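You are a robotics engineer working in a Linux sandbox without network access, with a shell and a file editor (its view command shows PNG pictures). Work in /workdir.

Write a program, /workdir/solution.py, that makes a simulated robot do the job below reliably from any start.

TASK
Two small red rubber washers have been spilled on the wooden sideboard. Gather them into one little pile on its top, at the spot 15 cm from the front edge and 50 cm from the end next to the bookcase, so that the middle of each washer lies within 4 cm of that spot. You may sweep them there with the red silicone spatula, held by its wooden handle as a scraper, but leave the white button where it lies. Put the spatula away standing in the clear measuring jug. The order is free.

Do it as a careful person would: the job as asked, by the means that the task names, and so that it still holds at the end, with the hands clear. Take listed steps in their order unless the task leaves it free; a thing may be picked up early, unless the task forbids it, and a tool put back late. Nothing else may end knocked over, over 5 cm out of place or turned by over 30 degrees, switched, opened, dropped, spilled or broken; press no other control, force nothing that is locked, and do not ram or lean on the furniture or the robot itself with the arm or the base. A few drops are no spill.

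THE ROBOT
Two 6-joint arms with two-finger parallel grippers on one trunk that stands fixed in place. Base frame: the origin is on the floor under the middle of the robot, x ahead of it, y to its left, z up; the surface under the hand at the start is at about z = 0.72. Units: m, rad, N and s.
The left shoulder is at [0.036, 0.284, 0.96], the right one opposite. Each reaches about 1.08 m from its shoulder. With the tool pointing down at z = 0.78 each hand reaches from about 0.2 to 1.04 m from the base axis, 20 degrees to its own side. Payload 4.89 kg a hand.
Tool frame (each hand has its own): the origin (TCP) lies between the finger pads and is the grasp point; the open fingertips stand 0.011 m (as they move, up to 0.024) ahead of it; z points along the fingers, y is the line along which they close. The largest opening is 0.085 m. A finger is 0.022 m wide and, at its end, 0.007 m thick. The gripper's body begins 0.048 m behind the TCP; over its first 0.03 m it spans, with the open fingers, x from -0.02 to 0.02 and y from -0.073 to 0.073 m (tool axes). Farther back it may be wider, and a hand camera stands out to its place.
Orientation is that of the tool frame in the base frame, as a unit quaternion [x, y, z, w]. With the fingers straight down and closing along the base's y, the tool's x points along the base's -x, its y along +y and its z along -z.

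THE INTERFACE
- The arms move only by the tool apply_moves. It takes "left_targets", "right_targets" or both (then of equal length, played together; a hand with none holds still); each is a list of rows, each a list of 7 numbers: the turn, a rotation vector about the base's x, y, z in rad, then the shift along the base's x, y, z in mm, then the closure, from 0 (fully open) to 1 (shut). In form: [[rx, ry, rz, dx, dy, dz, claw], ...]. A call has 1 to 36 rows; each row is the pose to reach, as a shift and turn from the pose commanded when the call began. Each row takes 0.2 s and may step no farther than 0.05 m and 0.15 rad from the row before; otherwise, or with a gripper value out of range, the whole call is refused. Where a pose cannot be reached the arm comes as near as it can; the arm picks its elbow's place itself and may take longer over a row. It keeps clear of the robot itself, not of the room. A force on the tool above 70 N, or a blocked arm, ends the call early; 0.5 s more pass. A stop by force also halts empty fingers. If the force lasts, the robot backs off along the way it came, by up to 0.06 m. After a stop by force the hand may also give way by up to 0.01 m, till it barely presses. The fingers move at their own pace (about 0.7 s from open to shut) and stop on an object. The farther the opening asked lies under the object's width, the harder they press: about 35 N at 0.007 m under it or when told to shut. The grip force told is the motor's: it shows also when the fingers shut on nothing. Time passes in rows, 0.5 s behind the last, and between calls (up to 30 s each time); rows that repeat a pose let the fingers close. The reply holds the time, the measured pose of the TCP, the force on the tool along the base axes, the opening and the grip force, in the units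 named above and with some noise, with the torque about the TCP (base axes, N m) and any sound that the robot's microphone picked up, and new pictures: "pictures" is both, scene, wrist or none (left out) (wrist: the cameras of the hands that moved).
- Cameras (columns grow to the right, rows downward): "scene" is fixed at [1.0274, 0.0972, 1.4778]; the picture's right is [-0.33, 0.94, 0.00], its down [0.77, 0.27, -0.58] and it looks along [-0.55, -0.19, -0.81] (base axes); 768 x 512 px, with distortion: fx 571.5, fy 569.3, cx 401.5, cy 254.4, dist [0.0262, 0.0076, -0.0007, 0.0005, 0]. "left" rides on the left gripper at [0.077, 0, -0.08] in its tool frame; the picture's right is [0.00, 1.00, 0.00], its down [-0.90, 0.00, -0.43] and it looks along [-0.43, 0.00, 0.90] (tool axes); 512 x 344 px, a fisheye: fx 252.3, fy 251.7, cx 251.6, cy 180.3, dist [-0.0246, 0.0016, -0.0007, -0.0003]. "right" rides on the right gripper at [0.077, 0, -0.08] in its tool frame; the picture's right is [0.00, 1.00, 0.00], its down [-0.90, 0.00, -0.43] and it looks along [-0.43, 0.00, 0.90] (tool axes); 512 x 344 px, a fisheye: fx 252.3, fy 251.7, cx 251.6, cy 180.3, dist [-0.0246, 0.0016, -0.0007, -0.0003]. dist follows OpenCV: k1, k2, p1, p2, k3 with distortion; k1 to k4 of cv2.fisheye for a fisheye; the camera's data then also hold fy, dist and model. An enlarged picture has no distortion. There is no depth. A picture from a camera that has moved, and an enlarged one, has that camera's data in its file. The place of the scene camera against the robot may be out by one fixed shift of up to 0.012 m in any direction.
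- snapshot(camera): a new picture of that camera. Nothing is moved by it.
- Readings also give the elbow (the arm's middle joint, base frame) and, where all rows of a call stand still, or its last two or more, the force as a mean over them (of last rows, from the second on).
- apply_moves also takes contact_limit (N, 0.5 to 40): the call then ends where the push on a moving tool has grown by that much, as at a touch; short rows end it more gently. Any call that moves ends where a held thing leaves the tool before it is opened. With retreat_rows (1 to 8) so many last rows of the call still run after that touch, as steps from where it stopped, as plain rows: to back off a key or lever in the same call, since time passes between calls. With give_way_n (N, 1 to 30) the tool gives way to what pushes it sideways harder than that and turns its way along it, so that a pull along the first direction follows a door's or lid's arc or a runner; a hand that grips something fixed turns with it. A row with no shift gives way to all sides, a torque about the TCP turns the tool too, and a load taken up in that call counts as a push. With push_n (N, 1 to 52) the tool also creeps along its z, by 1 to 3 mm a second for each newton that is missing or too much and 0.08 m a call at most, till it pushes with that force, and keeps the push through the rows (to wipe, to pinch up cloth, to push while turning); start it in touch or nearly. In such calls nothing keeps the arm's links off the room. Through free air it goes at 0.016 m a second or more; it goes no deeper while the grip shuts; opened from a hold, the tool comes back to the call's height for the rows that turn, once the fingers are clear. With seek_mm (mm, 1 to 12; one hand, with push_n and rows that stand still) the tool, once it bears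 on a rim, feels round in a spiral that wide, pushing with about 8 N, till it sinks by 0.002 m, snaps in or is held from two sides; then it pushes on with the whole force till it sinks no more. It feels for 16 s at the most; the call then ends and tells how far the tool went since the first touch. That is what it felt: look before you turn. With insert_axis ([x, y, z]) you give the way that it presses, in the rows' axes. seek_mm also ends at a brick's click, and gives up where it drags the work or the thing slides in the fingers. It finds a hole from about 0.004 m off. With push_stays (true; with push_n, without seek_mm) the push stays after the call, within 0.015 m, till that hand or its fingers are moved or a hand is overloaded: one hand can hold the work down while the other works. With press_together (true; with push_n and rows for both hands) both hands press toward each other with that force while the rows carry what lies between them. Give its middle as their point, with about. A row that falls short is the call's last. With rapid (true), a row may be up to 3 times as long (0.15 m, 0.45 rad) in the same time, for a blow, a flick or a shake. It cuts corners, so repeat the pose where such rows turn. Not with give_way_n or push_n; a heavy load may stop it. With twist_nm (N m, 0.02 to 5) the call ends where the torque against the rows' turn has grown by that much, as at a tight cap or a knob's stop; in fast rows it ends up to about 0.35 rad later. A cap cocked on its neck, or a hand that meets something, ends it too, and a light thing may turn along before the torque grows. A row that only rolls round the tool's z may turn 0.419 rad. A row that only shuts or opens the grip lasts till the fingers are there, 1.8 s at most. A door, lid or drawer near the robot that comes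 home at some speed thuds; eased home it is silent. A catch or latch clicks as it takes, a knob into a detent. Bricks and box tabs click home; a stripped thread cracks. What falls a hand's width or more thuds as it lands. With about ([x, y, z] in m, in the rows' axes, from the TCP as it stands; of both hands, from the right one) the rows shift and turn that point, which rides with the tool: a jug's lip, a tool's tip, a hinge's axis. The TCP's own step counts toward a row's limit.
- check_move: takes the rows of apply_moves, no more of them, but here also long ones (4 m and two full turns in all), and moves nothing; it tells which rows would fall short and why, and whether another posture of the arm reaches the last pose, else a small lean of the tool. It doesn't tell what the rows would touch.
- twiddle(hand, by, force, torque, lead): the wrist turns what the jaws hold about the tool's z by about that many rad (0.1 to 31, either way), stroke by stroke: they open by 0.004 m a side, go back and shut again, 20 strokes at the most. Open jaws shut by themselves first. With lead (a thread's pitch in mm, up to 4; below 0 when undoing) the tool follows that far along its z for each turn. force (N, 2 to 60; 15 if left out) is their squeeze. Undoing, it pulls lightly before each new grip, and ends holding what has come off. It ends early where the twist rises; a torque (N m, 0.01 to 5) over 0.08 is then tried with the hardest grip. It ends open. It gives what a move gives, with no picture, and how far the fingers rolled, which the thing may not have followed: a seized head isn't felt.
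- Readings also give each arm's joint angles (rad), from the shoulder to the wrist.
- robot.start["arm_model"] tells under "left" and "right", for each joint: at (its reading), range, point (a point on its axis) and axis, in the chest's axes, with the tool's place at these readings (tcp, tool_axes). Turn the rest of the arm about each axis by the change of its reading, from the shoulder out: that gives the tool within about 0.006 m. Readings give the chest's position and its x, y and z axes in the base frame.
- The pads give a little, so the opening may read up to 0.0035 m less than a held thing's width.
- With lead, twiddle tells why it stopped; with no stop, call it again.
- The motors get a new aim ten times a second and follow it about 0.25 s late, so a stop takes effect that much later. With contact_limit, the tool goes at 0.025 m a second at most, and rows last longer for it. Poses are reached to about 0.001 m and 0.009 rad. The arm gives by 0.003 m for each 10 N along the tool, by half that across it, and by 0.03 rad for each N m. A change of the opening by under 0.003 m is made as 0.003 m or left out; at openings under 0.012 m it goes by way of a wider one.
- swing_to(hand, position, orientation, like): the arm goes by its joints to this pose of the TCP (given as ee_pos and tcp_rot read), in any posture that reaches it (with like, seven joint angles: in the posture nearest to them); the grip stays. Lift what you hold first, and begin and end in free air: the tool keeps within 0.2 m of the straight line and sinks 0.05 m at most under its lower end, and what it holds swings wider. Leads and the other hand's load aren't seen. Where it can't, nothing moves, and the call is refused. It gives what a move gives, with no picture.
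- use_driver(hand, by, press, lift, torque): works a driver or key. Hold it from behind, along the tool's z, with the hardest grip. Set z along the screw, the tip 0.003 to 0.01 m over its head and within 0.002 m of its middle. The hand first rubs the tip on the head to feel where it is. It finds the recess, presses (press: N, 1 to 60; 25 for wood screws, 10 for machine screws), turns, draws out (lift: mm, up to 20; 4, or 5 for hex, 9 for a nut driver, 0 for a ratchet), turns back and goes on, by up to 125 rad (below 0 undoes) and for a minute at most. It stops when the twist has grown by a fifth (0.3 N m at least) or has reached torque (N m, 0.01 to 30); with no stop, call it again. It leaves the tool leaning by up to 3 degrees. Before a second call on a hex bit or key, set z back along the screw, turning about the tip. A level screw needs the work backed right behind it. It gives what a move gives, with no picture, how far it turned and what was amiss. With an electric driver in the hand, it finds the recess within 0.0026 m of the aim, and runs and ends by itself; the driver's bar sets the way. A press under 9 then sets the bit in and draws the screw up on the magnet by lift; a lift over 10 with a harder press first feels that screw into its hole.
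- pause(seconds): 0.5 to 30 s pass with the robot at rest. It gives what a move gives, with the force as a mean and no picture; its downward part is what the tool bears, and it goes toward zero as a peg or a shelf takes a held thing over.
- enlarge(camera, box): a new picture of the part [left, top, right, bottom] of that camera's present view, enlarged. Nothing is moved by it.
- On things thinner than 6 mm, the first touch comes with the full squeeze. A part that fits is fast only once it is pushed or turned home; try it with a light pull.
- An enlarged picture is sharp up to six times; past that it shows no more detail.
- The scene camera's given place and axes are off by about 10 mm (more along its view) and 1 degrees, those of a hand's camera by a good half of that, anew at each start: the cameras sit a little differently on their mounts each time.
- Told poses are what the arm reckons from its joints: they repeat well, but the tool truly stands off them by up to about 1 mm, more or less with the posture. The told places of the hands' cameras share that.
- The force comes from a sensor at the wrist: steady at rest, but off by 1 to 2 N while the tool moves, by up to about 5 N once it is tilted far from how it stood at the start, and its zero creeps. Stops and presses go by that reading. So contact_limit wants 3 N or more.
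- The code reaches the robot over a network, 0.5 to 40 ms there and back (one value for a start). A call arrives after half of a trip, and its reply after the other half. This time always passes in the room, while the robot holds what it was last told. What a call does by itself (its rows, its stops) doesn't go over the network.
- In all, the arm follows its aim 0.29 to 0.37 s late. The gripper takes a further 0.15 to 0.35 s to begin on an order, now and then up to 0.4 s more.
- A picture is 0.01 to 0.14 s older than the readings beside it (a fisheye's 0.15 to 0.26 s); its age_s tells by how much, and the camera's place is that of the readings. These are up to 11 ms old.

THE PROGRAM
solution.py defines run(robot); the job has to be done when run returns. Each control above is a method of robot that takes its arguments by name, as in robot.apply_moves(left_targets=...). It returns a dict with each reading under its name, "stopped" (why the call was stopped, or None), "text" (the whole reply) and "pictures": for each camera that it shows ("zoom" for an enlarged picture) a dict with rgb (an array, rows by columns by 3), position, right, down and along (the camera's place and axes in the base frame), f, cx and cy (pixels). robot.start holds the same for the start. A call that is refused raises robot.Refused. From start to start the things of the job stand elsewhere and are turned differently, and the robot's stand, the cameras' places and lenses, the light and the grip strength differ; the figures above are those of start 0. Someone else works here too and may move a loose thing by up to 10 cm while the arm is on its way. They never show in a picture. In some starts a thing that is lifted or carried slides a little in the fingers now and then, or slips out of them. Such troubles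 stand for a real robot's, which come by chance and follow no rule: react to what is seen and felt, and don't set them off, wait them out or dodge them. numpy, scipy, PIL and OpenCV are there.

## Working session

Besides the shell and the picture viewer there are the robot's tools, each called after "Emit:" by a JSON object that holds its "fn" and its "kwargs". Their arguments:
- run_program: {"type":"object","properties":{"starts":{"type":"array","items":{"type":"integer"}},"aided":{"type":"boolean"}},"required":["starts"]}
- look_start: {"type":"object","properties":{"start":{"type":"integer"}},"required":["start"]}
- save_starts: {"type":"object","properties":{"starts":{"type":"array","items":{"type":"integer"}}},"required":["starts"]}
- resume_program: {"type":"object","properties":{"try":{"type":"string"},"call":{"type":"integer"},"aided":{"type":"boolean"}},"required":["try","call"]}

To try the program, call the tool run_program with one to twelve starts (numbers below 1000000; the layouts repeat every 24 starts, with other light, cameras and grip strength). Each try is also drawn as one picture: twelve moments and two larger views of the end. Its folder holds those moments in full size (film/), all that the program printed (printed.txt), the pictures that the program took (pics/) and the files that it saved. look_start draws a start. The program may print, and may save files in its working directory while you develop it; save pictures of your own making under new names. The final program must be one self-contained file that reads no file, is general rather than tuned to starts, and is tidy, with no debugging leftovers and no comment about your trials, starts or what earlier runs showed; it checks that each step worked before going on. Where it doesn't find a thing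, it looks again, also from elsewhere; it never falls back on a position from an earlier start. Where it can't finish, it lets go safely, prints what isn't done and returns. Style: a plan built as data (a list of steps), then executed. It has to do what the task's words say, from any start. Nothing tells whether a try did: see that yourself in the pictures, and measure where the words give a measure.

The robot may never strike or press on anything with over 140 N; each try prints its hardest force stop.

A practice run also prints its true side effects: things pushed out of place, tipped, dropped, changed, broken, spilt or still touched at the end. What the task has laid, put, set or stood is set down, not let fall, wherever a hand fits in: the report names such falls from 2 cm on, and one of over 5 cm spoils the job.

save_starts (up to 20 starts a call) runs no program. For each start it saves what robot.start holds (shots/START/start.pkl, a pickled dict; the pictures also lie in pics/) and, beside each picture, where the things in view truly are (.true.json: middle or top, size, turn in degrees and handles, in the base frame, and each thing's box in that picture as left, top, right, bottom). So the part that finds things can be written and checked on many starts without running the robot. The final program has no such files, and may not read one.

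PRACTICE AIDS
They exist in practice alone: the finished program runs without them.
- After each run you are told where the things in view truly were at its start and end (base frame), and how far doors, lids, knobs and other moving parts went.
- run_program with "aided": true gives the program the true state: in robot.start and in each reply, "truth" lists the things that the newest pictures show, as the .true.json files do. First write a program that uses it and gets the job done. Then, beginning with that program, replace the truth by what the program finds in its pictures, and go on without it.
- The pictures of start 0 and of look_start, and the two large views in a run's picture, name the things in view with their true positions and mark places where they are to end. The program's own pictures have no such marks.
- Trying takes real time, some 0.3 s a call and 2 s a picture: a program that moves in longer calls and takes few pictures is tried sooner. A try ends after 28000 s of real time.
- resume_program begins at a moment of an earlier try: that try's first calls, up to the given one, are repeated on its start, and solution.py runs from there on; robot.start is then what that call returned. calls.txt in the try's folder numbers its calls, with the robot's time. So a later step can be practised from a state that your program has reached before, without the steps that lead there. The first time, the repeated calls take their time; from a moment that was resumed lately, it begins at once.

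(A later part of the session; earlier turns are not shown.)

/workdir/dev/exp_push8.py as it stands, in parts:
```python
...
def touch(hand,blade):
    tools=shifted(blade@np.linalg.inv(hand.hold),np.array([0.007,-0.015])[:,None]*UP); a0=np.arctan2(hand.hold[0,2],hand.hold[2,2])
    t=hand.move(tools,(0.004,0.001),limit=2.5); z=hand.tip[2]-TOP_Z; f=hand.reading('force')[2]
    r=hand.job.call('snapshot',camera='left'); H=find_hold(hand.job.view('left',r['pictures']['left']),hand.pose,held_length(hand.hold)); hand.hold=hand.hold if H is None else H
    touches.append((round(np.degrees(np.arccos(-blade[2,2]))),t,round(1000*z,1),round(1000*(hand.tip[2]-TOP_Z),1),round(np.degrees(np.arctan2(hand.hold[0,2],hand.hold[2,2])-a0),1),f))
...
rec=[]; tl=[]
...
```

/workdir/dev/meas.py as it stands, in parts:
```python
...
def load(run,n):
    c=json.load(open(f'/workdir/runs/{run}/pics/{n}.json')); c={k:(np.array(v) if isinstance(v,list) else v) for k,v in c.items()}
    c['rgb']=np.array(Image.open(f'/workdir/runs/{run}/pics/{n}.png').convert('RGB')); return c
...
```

```bash
cd /workdir; cat src/p4_looking.py src/p5_spatula.py src/p7_plan.py
```

```text
# ---------------------------------------------------------------------------- looking

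class Job:
    """The robot, its latest readings, and what it has seen."""

    def __init__(self, robot):
        self.robot, self.readings, self.room = robot, dict(robot.start), Room()
        self.left, self.right = self.hands = [Hand(name, self) for name in HANDS]
        self.errors = {camera: np.zeros(6) for camera in CAMERAS}
        self.first_views = [self.view(*shot) for shot in robot.start['pictures'].items()]
        self.rounds, self.stalls = Counter(), Counter()

    def call(self, control, **arguments):
        try:
            reply = getattr(self.robot, control)(**arguments)
        except self.robot.Refused as refusal:
            raise Setback(f'a call was refused: {refusal}') from refusal
        self.readings.update(reply)
        return reply

    def view(self, camera, picture=None):
        picture = picture or self.call('snapshot', camera=camera)['pictures'][camera]
        body = np.vstack([hand.arm.balls(hand.pose, hand.reading('grip_width')) for hand in self.hands])
        return View(camera, picture, self.errors, body)

    def look(self, hand):
        """Take pictures with this hand's camera and the scene camera; gives the names of what is seen."""
        views = [self.view(hand.name), self.view('scene')]
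        if hand.holds_as_scraper():
            holds = (find_hold(view, hand.pose, held_length(hand.hold)) for view in views)
            hand.hold = next((hold for hold in holds if hold is not None), hand.hold)
        return self.note(views)

    def look_at(self, hand, points, through=()):
        """Bring the hand's camera to another place, where it has these points in clear view, and look."""
        points = np.reshape(points, (-1, 3))
        bearings = np.radians(np.arange(0, 360, 30))
        turns = np.concatenate([turned(hand.pose, bearings), pose_of(UP, heading(bearings), -UP)])
        right, down, distance = grid((-0.4, 0, 0.4), (-0.55, -0.2, 0.1), (0.25, 0.32, 0.4, 0.5))
        sights = carry(hand.camera, distance[:, None] * unit(np.column_stack([right, down, 1 + 0 * down])))
        nudges = np.column_stack(grid((-0.06, 0, 0.06), (-0.06, 0, 0.06), (0, 0.04, 0.08)))
        poses = shifted(turns[:, None], points.mean(0) - carry(turns, sights)).reshape(-1, 4, 4)
        poses = np.concatenate([shifted(hand.pose, nudges), poses])
        poses = poses[(hand.room_left(poses) > 0.012) & (effort(poses, hand.pose) > 0.03)]
        poses = poses[self._in_view(hand, poses, points, through)]
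        sight = (poses @ hand.camera)[:, :3, 3] - points.mean(0)
        coarseness = np.sum(sight ** 2, -1) / sight[:, 2]
        hand.travel(poses[np.argsort(hand.arm.toil(hand.pose, poses) + coarseness + 0.6 * hand.exposure(poses))])
        return self.look(hand)

    def _in_view(self, hand, poses, points, through):
        """For each pose, whether the camera sees all the points from above, with nothing between."""
        cameras = poses @ hand.camera
        x, y, z = np.moveaxis(carry(np.linalg.inv(cameras), points), -1, 0)
        sights = points - cameras[:, None, :3, 3]
        good = (np.abs(x) < z) & (np.abs(y) < 0.66 * z) & (unit(sights)[..., 2] < -0.6)
        body = hand.balls(poses)[:, None]
        offsets = body[..., :3] - cameras[:, None, None, :3, 3]
        part = np.clip(np.sum(offsets * sights[:, :, None], -1) / np.sum(sights ** 2, -1)[..., None], 0, 1)
        passing = np.linalg.norm(offsets - part[..., None] * sights[:, :, None], axis=-1)
        own = np.linalg.norm(offsets, axis=-1) < body[..., 3] + 0.02
        good &= np.all(own | (passing > 1.2 * body[..., 3] + 0.018 * part), -1)
        rays = points[:, None] - np.linspace(0.06, 0.9, 15)[:, None] * sights[:, :, None]
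        for name, distance in self.room.distances(rays).items():
            if name in {'jug', 'metronome', 'bookcase', 'trunk'} - set(through):
                good &= distance.min(-1) > 0.008
        return good.all(-1)

    def note(self, views):
        """Bring the places of the things up to date; gives the names of what these views show."""
        room = self.room
        seen = self._note_washers(views) | self._note_jug(views)
        if all(hand.hold is None for hand in self.hands):
            seen |= self._note_spatula(views)
        room.metronome = self._place_of(views, metronome_solid(room.board), room.metronome)[0]
        whites = [(view, place) for view in views for place in find_discs(view, room.board, WHITE)]
        for (_, place), *others in cluster(whites, 0.012):
            if others and (room.button is None or gap(place, room.button) < MOVED_AT_MOST):
                room.button = place
                break
        room.missing -= seen
        return seen

    def _note_washers(self, views):
        room = self.room
        reds = [(view, place) for view in views for place in find_discs(view, room.board, RED)]
        sightings = [group[0] for group in cluster(reds, 0.014)][:6]

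        def misfit(name, sighting):
            if sighting is None:
                return MOVED_AT_MOST
            distance = gap(sighting[1], room.washers[name]) if name in room.washers else 0
            return min(distance, 0.9 * MOVED_AT_MOST) if name in room.missing else distance

        pair = min(itertools.permutations(sightings + [None, None], 2),
                   key=lambda pair: misfit(0, pair[0]) + misfit(1, pair[1]))
        seen = {name: sighting for name, sighting in enumerate(pair) if sighting is not None}
        for name, (view, place) in seen.items():
            if name in room.missing or view.grain(place) < 0.0022 or gap(place, room.washers[name]) > 0.008:
                room.washers[name] = place
        return set(seen)

    def _place_of(self, views, solid, last, anywhere=False):
        """Where a solid thing stands now, and whether the views show it."""
        place, match = (None, 0) if last is None else fit_solid(views, solid, last)
        if match < 0.55:
            other, other_match = find_solid(views, self.room.board, solid, None if anywhere else last)
            if other_match > match + 0.08:
                place, match = other, other_match
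        return (place, True) if match > 0.42 else (last, False)

    def _note_jug(self, views):
        room, last = self.room, self.room.jug
        room.jug, seen = self._place_of(views, jug_solid(), last, 'jug' in room.missing)
        if seen and (room.jug_handle is None or gap(room.jug, last) > 0.015):
            room.jug_handle = find_jug_handle(views, room.jug)
        return {'jug'} if seen else set()

    def _note_spatula(self, views):
        room = self.room
        if room.jug is not None:
            reds = np.array([red_in_jug(view, room.board, room.jug) for view in views])
            if np.sum(reds > 0.15) >= (1 if room.stowed else 2) and not np.any(reds < 0.15):
                room.stowed = True
                return {'spatula'}
        poses = (find_spatula(some, room.board, room.spatula) for some in (views, views[:1]))
        pose = next((pose for pose in poses if pose is not None), None)
        if pose is None:
            return set()
        room.spatula, room.stowed = pose, False
        return {'spatula'}

    def expect(self, name, seen, what):
        """Have a thing searched for unless it was seen."""
        if name not in seen:
            self.room.missing.add(name)
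            raise Setback(f'{what} is not where it was')


# Places for the left hand over the top, as u, v and the angle by which its camera looks toward the end.
OUTLOOKS = ((0.85, 0.08, 0.0), (0.70, 0.10, 1.2), (0.48, 0.00, 0.0), (0.42, 0.08, -1.2), (0.28, 0.00, 0.4))


def go_to_outlook(job, number):
    """Bring the left hand to an outlook; each time round, they lie a little elsewhere."""
    board, hand = job.room.board, job.left
    lap, index = divmod(number, len(OUTLOOKS))
    u, v, angle = np.add(OUTLOOKS[index], np.sin(2.0 * lap) * np.array([0.06, 0.04, 0.5]))
    pose = pose_of(board.at(u, v, 0.33), -heading(azimuth(board.backward) - angle), -UP)
    inward, up = grid(np.arange(0, 0.3, 0.02), (0, 0.04, 0.08, 0.12))
    shifts = inward[:, None] * unit(level(hand.arm.base - pose[:3, 3])) + up[:, None] * UP
    poses = shifted(pose, shifts[np.argsort(inward + up)])
    hand.travel(poses[hand.room_left(poses) > 0.025])


def survey(job):
    """Raise both hands, look over the top from several sides, and measure it."""
    room = job.room
    for hand in (job.right, job.left):
        if not hand.is_parked():
            hand.move([shifted(hand.pose, max(TOP_Z + 0.38 - hand.pose[2, 3], 0) * UP), hand.arm.parked()])
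    views = [job.view(camera) for camera in CAMERAS]
    room.board = rough_sideboard(job.first_views + views)
    room.board = find_end(job.first_views + views, room.board)
    for index in range(len(OUTLOOKS)):
        go_to_outlook(job, (job.rounds[survey] - 1) * len(OUTLOOKS) + index)
        views.append(job.view('left'))
    calibrate(views, room.board, job.errors)
    room.board = fit_edges(views, find_end(views, room.board))
    job.note(views)
    room.surveyed = True


def search(job):
    """Look for what is missing from another side, with the hands free."""
    if holder(job):
        put_down(job)
    go_to_outlook(job, job.rounds[search] + 1)
    job.look(job.left)


# ---------------------------------------------------------------------------- handling the spatula

# To sweep, the left hand pinches the handle near its end, nearly in line with it. The fingers get
# round the handle like that where it stands out over the front edge.
SCRAPER_ANGLE, SCRAPER_LENGTHS, OVERHANG = np.radians(27), (0.222, 0.229, 0.236), 0.042
HOVER = 0.035

Grip = namedtuple('Grip', 'hand hold twist cost', defaults=(np.eye(4), 0))
Grip.__doc__ = """A way to take the spatula. Where the fingers come down askew, they turn it by twist."""


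def scraper_grips(job):
    return [Grip(job.left, hold_of(SCRAPER_ANGLE, length)) for length in SCRAPER_LENGTHS]


def carrying_grips(job):
    """Ways to pinch the handle where it lies on the top, with the fingertips just clear of that."""
    angles = np.radians([30, 45, 60, 75, 90, 105, 120, 135, -60, -75, -90, -105, -120, -135, -150])
    grips = []
    for hand, angle, length in itertools.product(job.hands, angles, (0.122, 0.145, 0.17, 0.2, 0.23)):
        hold = hold_of(angle, length)
        face = np.sign(angle) * hold[:3, 0]
        upright, leaning = abs(np.sin(angle)), abs(np.cos(angle))
        reach = (fingertip(2 * HANDLE_HALF_WIDTH) - PAD_MIDDLE[2]) * upright + 0.011 * leaning
        rise = reach + 0.001 - SPATULA_THICKNESS / 2
        cost = 3 * length + 0.5 * leaning ** 2 + (0.3 if hand is job.right else 0)
        grips.append(Grip(hand, pose_of(hold[:3, 3] - rise * face, face, hold[:3, 2]), cost=cost))
    return grips


def grip_room(grip, spatulas):
    """The room left for taking or laying the spatula at these poses with this grip."""
    tools = np.reshape(spatulas, (-1, 4, 4)) @ np.linalg.inv(grip.hold)
    left = grip.hand.room_left(tools, ('spatula',), opening=HANDLE_OPENING, hold=None)
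    return np.where(grip.hand.arm.reaches(shifted(tools, HOVER * UP)), left, -np.inf)


def lies_clear(room, spatulas):
    """For each of these poses, whether the spatula lies clear of everything else there."""
    return room.clearances(placed(spatulas, spatula_balls()), ('spatula', 'sideboard')).min(-1) > 0.012


def fitted(room, grip):
    """The grip with the least twist at which it can take the spatula where that lies, or None."""
    angles = np.radians([0, 11, -11, 22, -22])
    axes = np.column_stack([0 * angles, np.sin(angles), np.cos(angles)])
    twists = pose_of((grip.hold[:3, 3] @ grip.hold[:3, 2]) * (axes - [0, 0, 1]), [1, 0, 0], axes)
    spatulas = room.spatula @ twists
    fits = (grip_room(grip, spatulas) > 0.002) & (lies_clear(room, spatulas) | (angles == 0))
    best = np.argmax(fits)
    return grip._replace(twist=twists[best], cost=grip.cost + 3 * abs(angles[best])) if fits[best] else None


def places_at_edge(job):
    """Poses with the handle out over the front edge, where the left hand can take it for sweeping."""
    board, grip = job.room.board, scraper_grips(job)[0]
    u, slant = grid(np.arange(0.2, 1.0, 0.025), np.radians(np.arange(-45, 46, 9)))
    angle = azimuth(board.backward) + slant
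    places = lying(board.at(u, -OVERHANG) + (SCRAPER_LENGTHS[0] - BLADE_MIDDLE) * heading(angle), angle)
    places = places[lies_clear(job.room, places)]
    left = np.min([grip_room(grip, turned(places, slack)) for slack in (-0.04, 0, 0.04)], 0)
    roll = job.left.arm.roll(places @ np.linalg.inv(grip.hold))
    return places[(left > 0.004) & (np.abs(roll) < Arm.ROLL - 0.1)]


def places_on_top(room):
    """Poses with all of the spatula on the top."""
    u, v, angle = grid(np.arange(0.3, 0.95, 0.06), (0.05, 0.11, 0.17, 0.23), np.radians(np.arange(0, 360, 20)))
    places = lying(room.board.at(u, v), angle)
    ends = carry(places, np.array([[0, 0, 0], [0, 0, -SPATULA_LENGTH]]))
    return places[(room.board.inset(ends).min(-1) > 0.02) & lies_clear(room, places)]


def plan_carry(job):
    """A grip and a place to carry the spatula to: the front edge, or a stop on the way there."""
    room, grips, edge = job.room, carrying_grips(job), places_at_edge(job)
    now = [grip for grip in (fitted(room, grip) for grip in grips) if grip is not None]

    def costs(some_grips, places):
        return np.array([np.where(grip_room(grip, places) > 0, grip.cost, np.inf)
                         for grip in some_grips]).reshape(len(some_grips), len(places))

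    def best_carry(places, onward):
        """Tries the likeliest pairs of grip and place, and prefers one with a low way between."""
        bounds = costs(now, places) + onward + effort(places, room.spatula)
        order, best, plan = bounds.copy(), np.inf, None
        for _ in range(min(np.isfinite(bounds).sum(), 14)):
            row, column = np.unravel_index(np.argmin(order), order.shape)
            grip, place = now[row], places[column]
            ends = shifted(np.stack([room.spatula @ grip.twist, place]) @ np.linalg.inv(grip.hold), HOVER * UP)
            if bounds[row, column] < best:
                way = grip.hand.route(*ends, ('spatula',), hold=grip.hold, opening=2 * HANDLE_HALF_WIDTH)
                cost = np.inf if way is None else bounds[row, column] + 3 * (way[:, 2, 3].max() - ends[1, 2, 3])
                best, plan = min((best, plan), (cost, (grip, place)), key=lambda item: item[0])
            order[row] += 0.1
            order[:, column] += 0.02
            order[row, column] = np.inf
        return plan

    slant = np.arccos(np.clip(edge[:, :3, 2] @ room.board.backward, -1, 1))
    plan = best_carry(edge, 0.4 * slant)
    if plan is None:
        stops = places_on_top(room)
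        stops = stops[effort(stops, room.spatula) > 0.08]
        onward = [grip for grip, row in zip(grips, costs(grips, edge)) if np.isfinite(row).any()]
        plan = best_carry(stops, costs(onward, stops).min(0, initial=np.inf))
    if plan is None:
        raise Setback('no way was found to bring the spatula to the front edge')
    return plan


def pick_up(job, grip):
    """Take the spatula with this grip; tells False where a look from close by shows it elsewhere."""
    room, hand, expected = job.room, grip.hand, job.room.spatula
    to_tool = grip.twist @ np.linalg.inv(grip.hold)
    hand.open_to(HANDLE_OPENING + 0.025 * abs(grip.twist[1, 2]))
    heights = shifted(expected @ to_tool, np.array([0.1, 0.07, HOVER])[:, None] * UP)
    hand.travel(heights[hand.room_left(heights) > 0])
    job.expect('spatula', job.look(hand), 'the spatula')
    if effort(room.spatula, expected) > 0.02 or grip_room(grip, room.spatula @ grip.twist)[0] < -0.004:
        return False
    tool = room.spatula @ to_tool
    hand.move(shifted(tool, 0.03 * UP))
    if hand.move(tool, 0.004, limit=5) and effort(hand.pose, tool) > 0.003:
        raise Setback('the fingers met something on the way to the spatula')
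    hand.open_to(0)
    if not hand.pinches():
        raise Setback('the fingers missed the spatula')
    hand.hold, room.spatula = grip.hold, None
    hand.move(shifted(hand.pose, HOVER * UP), 0.015)
    return True


def lay_down(job, hand, places):
    """Lay the spatula at the first of these places that the hand gets to, and look at it."""
    hand.travel(shifted(np.reshape(places, (-1, 4, 4)) @ np.linalg.inv(hand.hold), HOVER * UP))
    above = hand.pose
    hand.move(shifted(above, np.array([0.01 - HOVER, -HOVER])[:, None] * UP), (0.005, 0.0025), limit=6)
    spatula, hand.hold = hand.pose @ hand.hold, None
    job.room.spatula = lying(spatula[:3, 3] - BLADE_MIDDLE * spatula[:3, 2], azimuth(spatula[:3, 2]))
    hand.open_to(HANDLE_OPENING)
    hand.move(shifted(above, 0.01 * UP), 0.015)
    ends = carry(job.room.spatula, np.array([[0, 0, 0], [0, 0, -0.15]]))
    job.expect('spatula', job.look_at(hand, ends), 'the spatula')


def holder(job):
    return next((hand for hand in job.hands if hand.hold is not None), None)


def put_down(job):
    """Lay the spatula at the front edge or, failing that, handle last wherever the top is bare."""
    hand, choices = holder(job), []
    for places, slope in ((places_at_edge(job), 0), (places_on_top(job.room), 0.07)):
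        places = pose_of(places[:, :3, 3], UP, places[:, :3, 2] - slope * UP)
        places = places[grip_room(Grip(hand, hand.hold), places) > 0]
        choices.extend(places[np.argsort(hand.arm.toil(hand.pose, places @ np.linalg.inv(hand.hold)))[:4]])
    lay_down(job, hand, choices)


def take_spatula(job):
    """Take the spatula for sweeping or, where it doesn't lie right for that, lay it better."""
    if holder(job):
        put_down(job)
        return
    for grip in scraper_grips(job):
        if grip_room(grip, job.room.spatula)[0] > 0.002:
            pick_up(job, grip)
            return
    grip, place = plan_carry(job)
    if pick_up(job, grip):
        lay_down(job, grip.hand, place)


# ---------------------------------------------------------------------------- putting the spatula away

JUG_LEAN = np.radians(20)


def ways_into_jug(job):
    """For each way to lean the spatula into the jug, best first: the tool's poses from above to the floor."""
    hand, foot = job.left, job.room.jug
    swing, face = grid(np.radians(np.arange(-180, 180, 15)), (-1, 1))
    away = heading(azimuth(foot - hand.arm.base) + swing)[:, None]
    part = np.linspace(0, 1, 5)[:, None]
    tips = foot + 0.02 * part * away + ((JUG_HEIGHT + 0.025) * (1 - part) + JUG_FLOOR * part) * UP
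    axis = np.sin(JUG_LEAN) * away - np.cos(JUG_LEAN) * UP
    tools = pose_of(tips, face[:, None, None] * away, axis) @ np.linalg.inv(hand.hold)
    drawn_back = shifted(tools[:, -1], -0.1 * tools[:, -1, :3, 2])
    good = ((hand.room_left(tools, ('jug', 'sideboard')).min(1) > 0.005)
            & (hand.room_left(drawn_back, ('jug', 'sideboard')) > 0))
    cost = hand.arm.toil(hand.pose, tools[:, 0]) + 0.8 * hand.exposure(tools[:, 0])
    return tools[good][np.argsort(cost[good])]


def stand_in_jug(job):
    """Lean the spatula into the jug till it touches the floor, let go, and draw the hand back."""
    hand, room = job.left, job.room
    ways, pile_stood = ways_into_jug(job), gathered(job)
    hand.travel(ways[:, 0])
    seen = job.look(hand)
    if 'jug' not in seen:
        job.expect('jug', job.look_at(hand, room.jug + JUG_WATER * UP, through=('jug',)), 'the jug')
        return
    ways = ways_into_jug(job)
    ways = ways[np.argsort(effort(ways[:, 0], hand.pose))]
    if len(ways) == 0 or effort(ways[0, 0], hand.pose) > 0.025 or gathered(job) < pile_stood:
        return
    above, floor = ways[0, 0], ways[0, -1]
    touched = hand.move([above, shifted(floor, 0.012 * UP), shifted(floor, -0.02 * UP)], (0.005, 0.005, 0.0015), limit=3)
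    job.look(hand)
    stands = touched and hand.tip[2] < TOP_Z + 0.025 and gap(hand.tip, room.jug) < JUG_FOOT_RADIUS
    if not stands or gathered(job) < pile_stood:
        hand.move(above, 0.01)
        raise Setback('a washer has been moved' if stands else 'the blade did not come to the floor of the jug')
    hand.hold, room.stowed = None, True
    hand.open_to(HANDLE_OPENING)
    hand.move(shifted(hand.pose, -0.1 * hand.pose[:3, 2]), 0.012)
    job.expect('spatula', job.look_at(hand, room.jug + JUG_WATER * UP, through=('jug',)), 'the spatula')


def clear_hands(job):
    """Raise the hands out of the way, after a last look at the pile."""
    try:
        if not job.left.is_parked():
            job.look_at(job.left, job.room.spot)
    finally:
        for hand in job.hands:
            hand.park()


def recover(job):
    """After a setback, open empty fingers and lift off whatever they were near."""
    for hand in job.hands:
        if hand.hold is None and hand.opening == 0:
            hand.open_to(HANDLE_OPENING)
        lifted = shifted(hand.pose, 0.03 * UP)
        if (job.room.surveyed and not hand.is_parked() and hand.arm.reaches(lifted)
                and hand.room_left(hand.pose[None])[0] < 0.012):
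            hand.move(lifted, 0.012)


# ---------------------------------------------------------------------------- the plan

Step = namedtuple('Step', 'goal action ready done rounds')

PLAN = [
    Step('measure the sideboard', survey, rounds=3,
         ready=lambda job: True,
         done=lambda job: job.room.surveyed),
    Step('find the washers, the spatula and the jug', search, rounds=20,
         ready=lambda job: job.room.surveyed,
         done=lambda job: not job.room.missing),
    Step('take the spatula by its handle', take_spatula, rounds=18,
         ready=lambda job: not job.room.missing & {'spatula', 'jug'},
         done=lambda job: job.left.holds_as_scraper() or job.room.stowed),
    Step('sweep the washers together at the spot', sweep, rounds=40,
         ready=lambda job: job.left.holds_as_scraper(),
         done=lambda job: not strays(job)),
    Step('stand the spatula in the jug', stand_in_jug, rounds=8,
         ready=lambda job: job.left.hold is not None,
         done=lambda job: job.room.stowed),
    Step('let go of the spatula', put_down, rounds=3,
         ready=lambda job: True,
         done=lambda job: not holder(job)),
    Step('clear the hands', clear_hands, rounds=3,
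         ready=lambda job: job.room.surveyed and not holder(job),
         done=lambda job: all(hand.is_parked() for hand in job.hands)),
]


def next_step(job):
    """The first step that can be taken and isn't done, or None."""
    return next((step for step in PLAN if job.rounds[step.action] < step.rounds
                 and step.ready(job) and not step.done(job)), None)


def run(robot):
    job = Job(robot)
    while step := next_step(job):
        job.rounds[step.action] += 1
        try:
            step.action(job)
        except Setback as setback:
            print(f'Trying to {step.goal}: {setback}.')
            with contextlib.suppress(Setback):
                recover(job)
    results = {'the washers lie at the spot': job.room.surveyed and gathered(job),
               'the spatula stands in the jug': job.room.stowed and 'spatula' not in job.room.missing,
               'the hands are clear': all(hand.is_parked() for hand in job.hands)}
    for result, holds in results.items():
        print('Done:' if holds else 'Not done:', result)
```

```bash
cd /workdir; cat dev/exp_push8.py; cat dev/recs.py; python -c "
import pickle
for s in (53,27,44):
    try:
        t=pickle.load(open(f'runs/024_start{s}/touch.pkl','rb'))
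        for r in t: print(s,[round(float(x),4) for x in r])
    except Exception as e: print(e)
"
```

```text
import pickle
PROF={'z':([0,45],[0,0]),'h':([0,45],[.6,.6])}
S=[('h',25),('z',25),('z',25),('h',25)]
BLOCKS=[(50,S),(62,S),(38,S),(62,S),(50,S)]
Room.MARGINS['sideboard']=-0.0001
_sb=spatula_balls
def spatula_balls():
    B=_sb(); B[:3,3]=0.003; return B
def touch(hand,blade):
    tools=shifted(blade@np.linalg.inv(hand.hold),np.array([0.007,-0.015])[:,None]*UP); a0=np.arctan2(hand.hold[0,2],hand.hold[2,2])
    t=hand.move(tools,(0.004,0.001),limit=2.5); z=hand.tip[2]-TOP_Z; f=hand.reading('force')[2]
    r=hand.job.call('snapshot',camera='left'); H=find_hold(hand.job.view('left',r['pictures']['left']),hand.pose,held_length(hand.hold)); hand.hold=hand.hold if H is None else H
    touches.append((round(np.degrees(np.arccos(-blade[2,2]))),t,round(1000*z,1),round(1000*(hand.tip[2]-TOP_Z),1),round(np.degrees(np.arctan2(hand.hold[0,2],hand.hold[2,2])-a0),1),f))
touches=[]
rec=[]; tl=[]
def experiment(job):
    hand,room=job.left,job.room; b=room.board; keep=list(STYLES)
    name=min(room.washers,key=lambda n:gap(room.washers[n],room.spot))
    def see(guess):
        for cam in('left','scene'):
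            r=job.call('snapshot',camera=cam)
            if cam=='left':
                H=find_hold(job.view('left',r['pictures']['left']),hand.pose,held_length(hand.hold)); hand.hold=hand.hold if H is None else H
            w=[np.array(t['centre']) for t in r['truth'] if t['name']=='tap washer' and gap(t['centre'],room.washers[1-name])>.01]
            if w: room.washers[name]=min(w,key=lambda x:gap(x,guess)); tl[:]=[t['tilt'] for t in r['truth'] if t['name']=='tap washer']; return True
        room.washers[name]=guess; return False
    try:
        for tilt,todo in BLOCKS*4:
            todo=list(todo); down=False
            STYLES[:]=[Style(np.radians(tilt),f,.028,.1*(f<0)) for f in(1,)]
            ends=sorted([b.at(u,v,.002) for u in(.33,.4,.62,.69) for v in(.12,.17,.21)],key=lambda t:-gap(t,room.washers[name]))
            target=next((t for t in ends if gap(t,room.washers[name])>.09 and strokes_along(job,name,room.washers[name],t)),None)
            if len(rec)>55: return
            if target is None: continue
            if not hand.holds_as_scraper(): STYLES[:]=keep; put_down(job); return
            while todo and gap(room.washers[name],target)>.04:
                w=room.washers[name]
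                if not down:
                    way=unit(level(target-w)); st=strokes_along(job,name,w,target)
                    if not st: break
                    st=best_stroke(job,name,w,target) or st[0]
                    hand.travel(shifted(st.blade@np.linalg.inv(hand.hold),BLADE_HOVER*UP)); see(w); touch(hand,st.blade); z0=hand.tip[2]; down=True
                key,v=todo.pop(0); xs,cs=PROF[key]; across=np.cross(UP,way)
                off=level(room.washers[name]-hand.tip); side=(off@across)*across; back=(off@way-.019)*way; P=hand.pose; dz=(z0-hand.tip[2])*UP
                a0=np.arctan2(hand.hold[0,2],hand.hold[2,2]); s=np.arange(1,np.ceil(xs[-1]/(v*.2))+1)*v*.2; c0=cs[0]/1000*UP
                pre=[min(off@way-.019,0)*way+np.maximum(dz+c0,0)]*2+[back+side+dz+c0]*2
                pts=np.array(pre+[back+side+dz+x/1000*way+np.interp(x,xs,cs)/1000*UP for x in s])
                stop=hand._play(np.hstack([0*pts,1000*pts]),contact_limit=4)
                if not hand.pinches(): hand.hold=None; room.missing.add('spatula'); raise Setback('slip')
                z0+=0; t0=hand.tip[2]; ok=see(hand.tip+.014*way); z0+=hand.tip[2]-t0; off=level(room.washers[name]-hand.tip)
                rec.append(dict(tilt=tilt,clear=key,speed=v,face=1,tl=max(tl,default=0),ok=ok,gap=1000*off@way,side=1000*off@across,stop=stop or '',piv=np.degrees(np.arctan2(hand.hold[0,2],hand.hold[2,2])-a0)))
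                ahead=shifted(hand.pose,np.array([.03,.06])[:,None]*way+.002*UP)
                if stop or not ok or not .008<off@way<.05 or abs(rec[-1]['side'])>25 or abs(rec[-1]['piv'])>.5 or not todo or gap(room.washers[name],target)<=.04 or hand.room_left(ahead,(0,1)).min()<-.005:
                    hand.move(shifted(hand.pose,np.array([0.002,BLADE_HOVER])[:,None]*UP-0.008*way),0.012); down=False
                    if not ok: see(room.washers[name])
    finally:
        STYLES[:]=keep; pickle.dump(rec,open('rec.pkl','wb')); pickle.dump(touches,open('touch.pkl','wb'))
PLAN.insert(3,Step('experiment',experiment,rounds=3,ready=lambda job:job.left.holds_as_scraper(),done=lambda job:False))
del PLAN[4:]
PLAN[2]=PLAN[2]._replace(ready=lambda job:job.rounds[experiment]<3 and len(rec)<50 and not job.room.missing&{'spatula','jug'})
import pickle,sys,numpy as np,collections
G=collections.defaultdict(list)
for run in sys.argv[1:]:
    for r in pickle.load(open(f'/workdir/runs/{run}/rec.pkl','rb')): G[r['tilt'],r['clear'],r['speed'],int(r['face'])].append(r)
for k,v in sorted(G.items()):
    print(k,len(v),'gap',[round(r['gap']) if r['ok'] else '?' for r in v],'side %.1f'%np.mean([abs(r['side']) for r in v]),'piv %.2f'%np.mean([abs(r['piv']) for r in v]),'stops',[r['stop'][50:75] for r in v if r['stop']])
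53 [50.0, 1.0, 1.5, 2.7, 0.4, 0.1]
53 [50.0, 1.0, 1.4, 2.7, 0.4, -0.2]
53 [50.0, 1.0, 1.2, 1.4, 0.1, -0.3]
53 [50.0, 1.0, 0.0, 2.4, 0.8, 0.3]
53 [62.0, 1.0, 1.1, 2.7, 0.5, 0.4]
53 [62.0, 1.0, -0.9, 3.0, 1.1, -0.3]
27 [50.0, 1.0, 2.3, 2.3, 0.0, -0.5]
27 [50.0, 1.0, -1.8, 1.7, 1.2, 0.0]
27 [62.0, 1.0, -1.3, 2.3, 1.0, -0.7]
44 [50.0, 1.0, 1.5, 3.5, 0.5, 1.4]
44 [38.0, 1.0, 2.6, 3.0, 0.2, 0.1]
```

```bash
cd /workdir; ls runs/*/rec.pkl | tr '\n' ' '; cat > dev/recs2.py <<'E'
import pickle,sys,glob,numpy as np,collections
G=collections.defaultdict(list)
for f in sorted(glob.glob('/workdir/runs/*/rec.pkl')):
    for r in pickle.load(open(f,'rb')):
        try: G[f.split('/')[3][:3],r['tilt'],r['clear'],r['speed']].append(r)
        except Exception as e: pass
for k,v in sorted(G.items(),key=lambda kv:str(kv[0])):
    g=np.array([r['gap'] for r in v if r.get('ok',True)])
    print(k,'n',len(v),'kick>20:',int((g>20).sum()),'>35:',int((g>35).sum()),'over<8:',int((g<8).sum()),'piv>.5:',sum(abs(r.get('piv',0))>.5 for r in v),'stops',sum(bool(r.get('stop')) for r in v))
E
python dev/recs2.py
```

```text
runs/015_start27/rec.pkl runs/016_start39/rec.pkl runs/016_start41/rec.pkl runs/016_start42/rec.pkl runs/016_start43/rec.pkl runs/016_start44/rec.pkl runs/016_start45/rec.pkl runs/016_start46/rec.pkl runs/016_start47/rec.pkl runs/016_start51/rec.pkl runs/016_start52/rec.pkl runs/019_start27/rec.pkl runs/020_start27/rec.pkl runs/020_start41/rec.pkl runs/020_start43/rec.pkl runs/020_start44/rec.pkl runs/020_start47/rec.pkl runs/021_start27/rec.pkl runs/021_start43/rec.pkl runs/021_start44/rec.pkl runs/021_start47/rec.pkl runs/022_start27/rec.pkl runs/022_start43/rec.pkl runs/022_start44/rec.pkl runs/024_start27/rec.pkl runs/024_start44/rec.pkl runs/024_start53/rec.pkl ('015', 11, 0.7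, 25) n 11 kick>20: 2 >35: 1 over<8: 0 piv>.5: 3 stops 1
('015', 20, 0.7, 25) n 6 kick>20: 2 >35: 0 over<8: 0 piv>.5: 2 stops 0
('015', 20, 1.3, 25) n 11 kick>20: 3 >35: 0 over<8: 0 piv>.5: 4 stops 3
('015', 4, 0.5, 25) n 11 kick>20: 3 >35: 0 over<8: 0 piv>.5: 2 stops 0
('016', -6, 0.3, (25, 4)) n 20 kick>20: 0 >35: 0 over<8: 9 piv>.5: 13 stops 0
('016', 11, 0.2, (25, 4)) n 9 kick>20: 5 >35: 0 over<8: 0 piv>.5: 4 stops 6
('016', 11, 0.7, (25, 0)) n 11 kick>20: 2 >35: 0 over<8: 5 piv>.5: 1 stops 0
('016', 11, 0.7, (25, 4)) n 10 kick>20: 4 >35: 0 over<8: 4 piv>.5: 3 stops 1
('016', 11, 0.7, (75, 0)) n 15 kick>20: 9 >35: 1 over<8: 0 piv>.5: 8 stops 0
('016', 11, 0.7, (8, 4)) n 18 kick>20: 3 >35: 1 over<8: 0 piv>.5: 5 stops 1
('019', 11, 'ramp', '') n 4 kick>20: 3 >35: 0 over<8: 0 piv>.5: 0 stops 0
('019', 11, 'v12', '') n 4 kick>20: 1 >35: 0 over<8: 0 piv>.5: 0 stops 0
('019', 11, 'v12hi', '') n 3 kick>20: 2 >35: 0 over<8: 0 piv>.5: 0 stops 0
('019', 11, 'v12up', '') n 4 kick>20: 0 >35: 0 over<8: 0 piv>.5: 0 stops 0
('019', 11, 'v25lat', '') n 3 kick>20: 1 >35: 0 over<8: 0 piv>.5: 1 stops 0
('019', 11, 'v25up', '') n 4 kick>20: 1 >35: 0 over<8: 0 piv>.5: 2 stops 0
('019', 11, 'v5', '') n 4 kick>20: 3 >35: 0 over<8: 0 piv>.5: 1 stops 0
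('019', 2, 'v12', '') n 6 kick>20: 1 >35: 0 over<8: 0 piv>.5: 5 stops 0
('019', 2, 'v25up', '') n 6 kick>20: 0 >35: 0 over<8: 0 piv>.5: 6 stops 0
('019', 22, 'v12', '') n 2 kick>20: 1 >35: 0 over<8: 0 piv>.5: 0 stops 0
('019', 22, 'v25up', '') n 2 kick>20: 1 >35: 0 over<8: 0 piv>.5: 0 stops 0
('019', 5, 'v12hi', '') n 1 kick>20: 0 >35: 0 over<8: 0 piv>.5: 0 stops 0
('019', 5, 'v25lat', '') n 1 kick>20: 0 >35: 0 over<8: 0 piv>.5: 0 stops 0
('020', 11, 'early', 12) n 16 kick>20: 3 >35: 0 over<8: 0 piv>.5: 9 stops 4
('020', 11, 'early', 25) n 18 kick>20: 8 >35: 1 over<8: 0 piv>.5: 12 stops 3
('020', 11, 'steep', 25) n 19 kick>20: 1 >35: 0 over<8: 0 piv>.5: 15 stops 4
('020', 11, 'up', 12) n 17 kick>20: 7 >35: 0 over<8: 0 piv>.5: 7 stops 1
('020', 11, 'up', 25) n 17 kick>20: 8 >35: 0 over<8: 0 piv>.5: 4 stops 2
('020', 6, 'early', 25) n 10 kick>20: 3 >35: 0 over<8: 0 piv>.5: 7 stops 1
('020', 6, 'steep', 25) n 9 kick>20: 0 >35: 0 over<8: 0 piv>.5: 5 stops 1
('020', 6, 'up', 12) n 8 kick>20: 0 >35: 0 over<8: 0 piv>.5: 2 stops 0
('020', 6, 'up', 25) n 10 kick>20: 1 >35: 0 over<8: 0 piv>.5: 5 stops 1
('021', 11, 'A', 25) n 23 kick>20: 4 >35: 1 over<8: 1 piv>.5: 18 stops 5
('021', 11, 'B', 25) n 23 kick>20: 1 >35: 0 over<8: 0 piv>.5: 14 stops 4
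('021', 11, 'C', 25) n 22 kick>20: 1 >35: 0 over<8: 1 piv>.5: 14 stops 8
('021', 11, 'D', 25) n 22 kick>20: 1 >35: 0 over<8: 1 piv>.5: 7 stops 1
('021', 7, 'A', 25) n 24 kick>20: 1 >35: 0 over<8: 2 piv>.5: 18 stops 8
('021', 7, 'B', 25) n 24 kick>20: 2 >35: 0 over<8: 1 piv>.5: 16 stops 4
('021', 7, 'C', 25) n 24 kick>20: 0 >35: 0 over<8: 2 piv>.5: 18 stops 14
('021', 7, 'D', 25) n 24 kick>20: 2 >35: 0 over<8: 0 piv>.5: 6 stops 6
('022', 4, 'flat', 10) n 4 kick>20: 0 >35: 0 over<8: 0 piv>.5: 0 stops 0
('022', 4, 'flat', 6) n 4 kick>20: 0 >35: 0 over<8: 0 piv>.5: 1 stops 0
('022', 4, 'up', 10) n 4 kick>20: 0 >35: 0 over<8: 0 piv>.5: 2 stops 0
('022', 4, 'up', 6) n 4 kick>20: 0 >35: 0 over<8: 0 piv>.5: 1 stops 0
('022', 6, 'flat', 10) n 6 kick>20: 2 >35: 0 over<8: 0 piv>.5: 0 stops 0
('022', 6, 'flat', 6) n 5 kick>20: 3 >35: 0 over<8: 0 piv>.5: 1 stops 0
('022', 6, 'up', 10) n 6 kick>20: 3 >35: 0 over<8: 0 piv>.5: 0 stops 0
('022', 6, 'up', 6) n 6 kick>20: 2 >35: 0 over<8: 0 piv>.5: 2 stops 0
('022', 8, 'flat', 10) n 3 kick>20: 2 >35: 0 over<8: 0 piv>.5: 0 stops 0
('022', 8, 'flat', 6) n 4 kick>20: 1 >35: 0 over<8: 0 piv>.5: 0 stops 0
('022', 8, 'up', 10) n 3 kick>20: 2 >35: 0 over<8: 0 piv>.5: 2 stops 0
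('022', 8, 'up', 6) n 4 kick>20: 1 >35: 0 over<8: 0 piv>.5: 1 stops 0
('024', 38, 'h', 25) n 2 kick>20: 1 >35: 1 over<8: 0 piv>.5: 0 stops 0
('024', 38, 'z', 25) n 2 kick>20: 0 >35: 0 over<8: 0 piv>.5: 0 stops 0
('024', 50, 'h', 25) n 6 kick>20: 1 >35: 0 over<8: 1 piv>.5: 2 stops 0
('024', 50, 'z', 25) n 6 kick>20: 1 >35: 0 over<8: 1 piv>.5: 3 stops 0
('024', 62, 'h', 25) n 2 kick>20: 2 >35: 1 over<8: 0 piv>.5: 1 stops 0
('024', 62, 'z', 25) n 2 kick>20: 2 >35: 1 over<8: 0 piv>.5: 0 stops 0
```

```bash
cd /workdir; head -8 dev/exp_push6.py; head -6 dev/exp_push5.py; cat dev/exp_push7.py | head -12; cat dev/build.sh; python - <<'E'
import pickle,numpy as np
for s in (27,43,44,47):
    R=pickle.load(open(f'/workdir/runs/021_start{s}/rec.pkl','rb'))
    print(s,' '.join(f"{r['tilt']}{r['clear']}:{r['piv']:+.1f}{'S' if r['stop'] else ''}" for r in R[:28]))
E
```

```text
import pickle
PROF={'A':([0,3,40],[.9,.9,3.0]),'B':([0,3,33],[.7,.7,3.0]),'C':([0,3,33],[1.2,1.2,3.2]),'D':([0,3,25],[.9,.9,2.8])}
BLOCKS=[(11,[(k,25) for k in 'ABCD']),(7,[(k,25) for k in 'BCDA']),(7,[(k,25) for k in 'CDAB']),(11,[(k,25) for k in 'DABC'])]
rec=[]
def experiment(job):
    hand,room=job.left,job.room; b=room.board; keep=list(STYLES)
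    name=min(room.washers,key=lambda n:gap(room.washers[n],room.spot))
    def see(guess):
import pickle
PROF={'up':([0,40],[.4,1.9]),'early':([0,4,16,40],[.4,.4,1.6,2.0]),'steep':([0,40],[.4,2.8])}
BLOCKS=[(11,[('up',25),('up',12),('early',25),('steep',25),('early',12)]),(6,[('up',25),('early',25),('steep',25),('up',12)]),(11,[('steep',25),('early',25),('up',25),('early',12),('up',12)])]
def experiment(job):
    hand,room=job.left,job.room; b=room.board; rec=[]; keep=list(STYLES)
    name=min(room.washers,key=lambda n:gap(room.washers[n],room.spot))
import pickle
PROF={'flat':([0,36],[.8,.8]),'up':([0,3,36],[.7,.7,1.6])}
S=[('flat',10),('up',10),('flat',6),('up',6)]
BLOCKS=[(6,S),(4,S[1:]+S[:1]),(8,S[2:]+S[:2]),(6,S[3:]+S[:3])]
rec=[]
def experiment(job):
    hand,room=job.left,job.room; b=room.board; keep=list(STYLES)
    name=min(room.washers,key=lambda n:gap(room.washers[n],room.spot))
    def see(guess):
        for cam in('left','scene'):
            r=job.call('snapshot',camera=cam)
            if cam=='left':
cd /workdir; cat src/p*.py > solution.py; [ "$1" = final ] || cat dev/rec.py >> solution.py; python3 -c "exec(open('/workdir/solution.py').read())"
27 11A:+1.5S 11B:+0.2 11C:+0.9S 11D:+0.5 7B:+0.0 7C:+0.7 7D:+0.0 7A:+1.3 7C:-1.0 7D:-0.2 7A:-0.8 7B:-0.1 11D:+0.5 11A:+1.0 11B:+0.5 11C:+1.2S 11A:-0.3 11B:+0.4 7B:+1.0 7C:+0.8S 7D:+1.0S 7A:+0.6 7C:+0.6 7D:+0.6S 7A:+0.7 7B:+0.8S 11D:-0.4 11A:-0.4
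43 11A:+1.1 11B:+0.5 11C:+0.2 11D:+0.5 7B:+2.5 7C:+0.8S 7D:+0.1 7A:+1.2S 7C:-0.5 7D:+0.0S 7A:-1.0 7B:-0.2 11D:+0.7 11A:+5.0 11B:+0.0 11C:+0.6 11A:-0.3 11B:-0.6 11C:-0.4 11D:+0.0 7B:+1.5 7C:+1.0S 7D:+0.1 7A:+2.6S 7C:-1.2 7D:-0.8 7A:-0.6 7B:-0.4
44 11A:+1.1S 11B:+1.0 11C:+0.4S 11D:+0.2 7B:+1.3S 7C:+1.2S 7D:+0.9 7A:+0.9S 7C:-1.0 7D:-0.4 7A:-0.3 7B:-0.6 11D:+0.3 11A:+0.6 11B:+0.2 11C:+0.6 11A:-1.2 11B:-0.9S 11C:-0.6 11D:-0.3 7B:+0.8S 7C:+0.7S 7D:+0.4 7A:+2.8S 7C:-0.5S 7D:-0.3 7A:-0.9 7B:-0.8
47 11A:+0.8 11B:+0.7 11C:+2.0 11D:+0.2 7B:+2.0 7C:+1.9S 7D:+0.5 7A:+2.4S 7C:+1.5 7D:+0.3 7A:+0.7S 7B:+1.5 11D:+0.2 11A:+0.1S 11B:-0.1 11C:+0.3S
```

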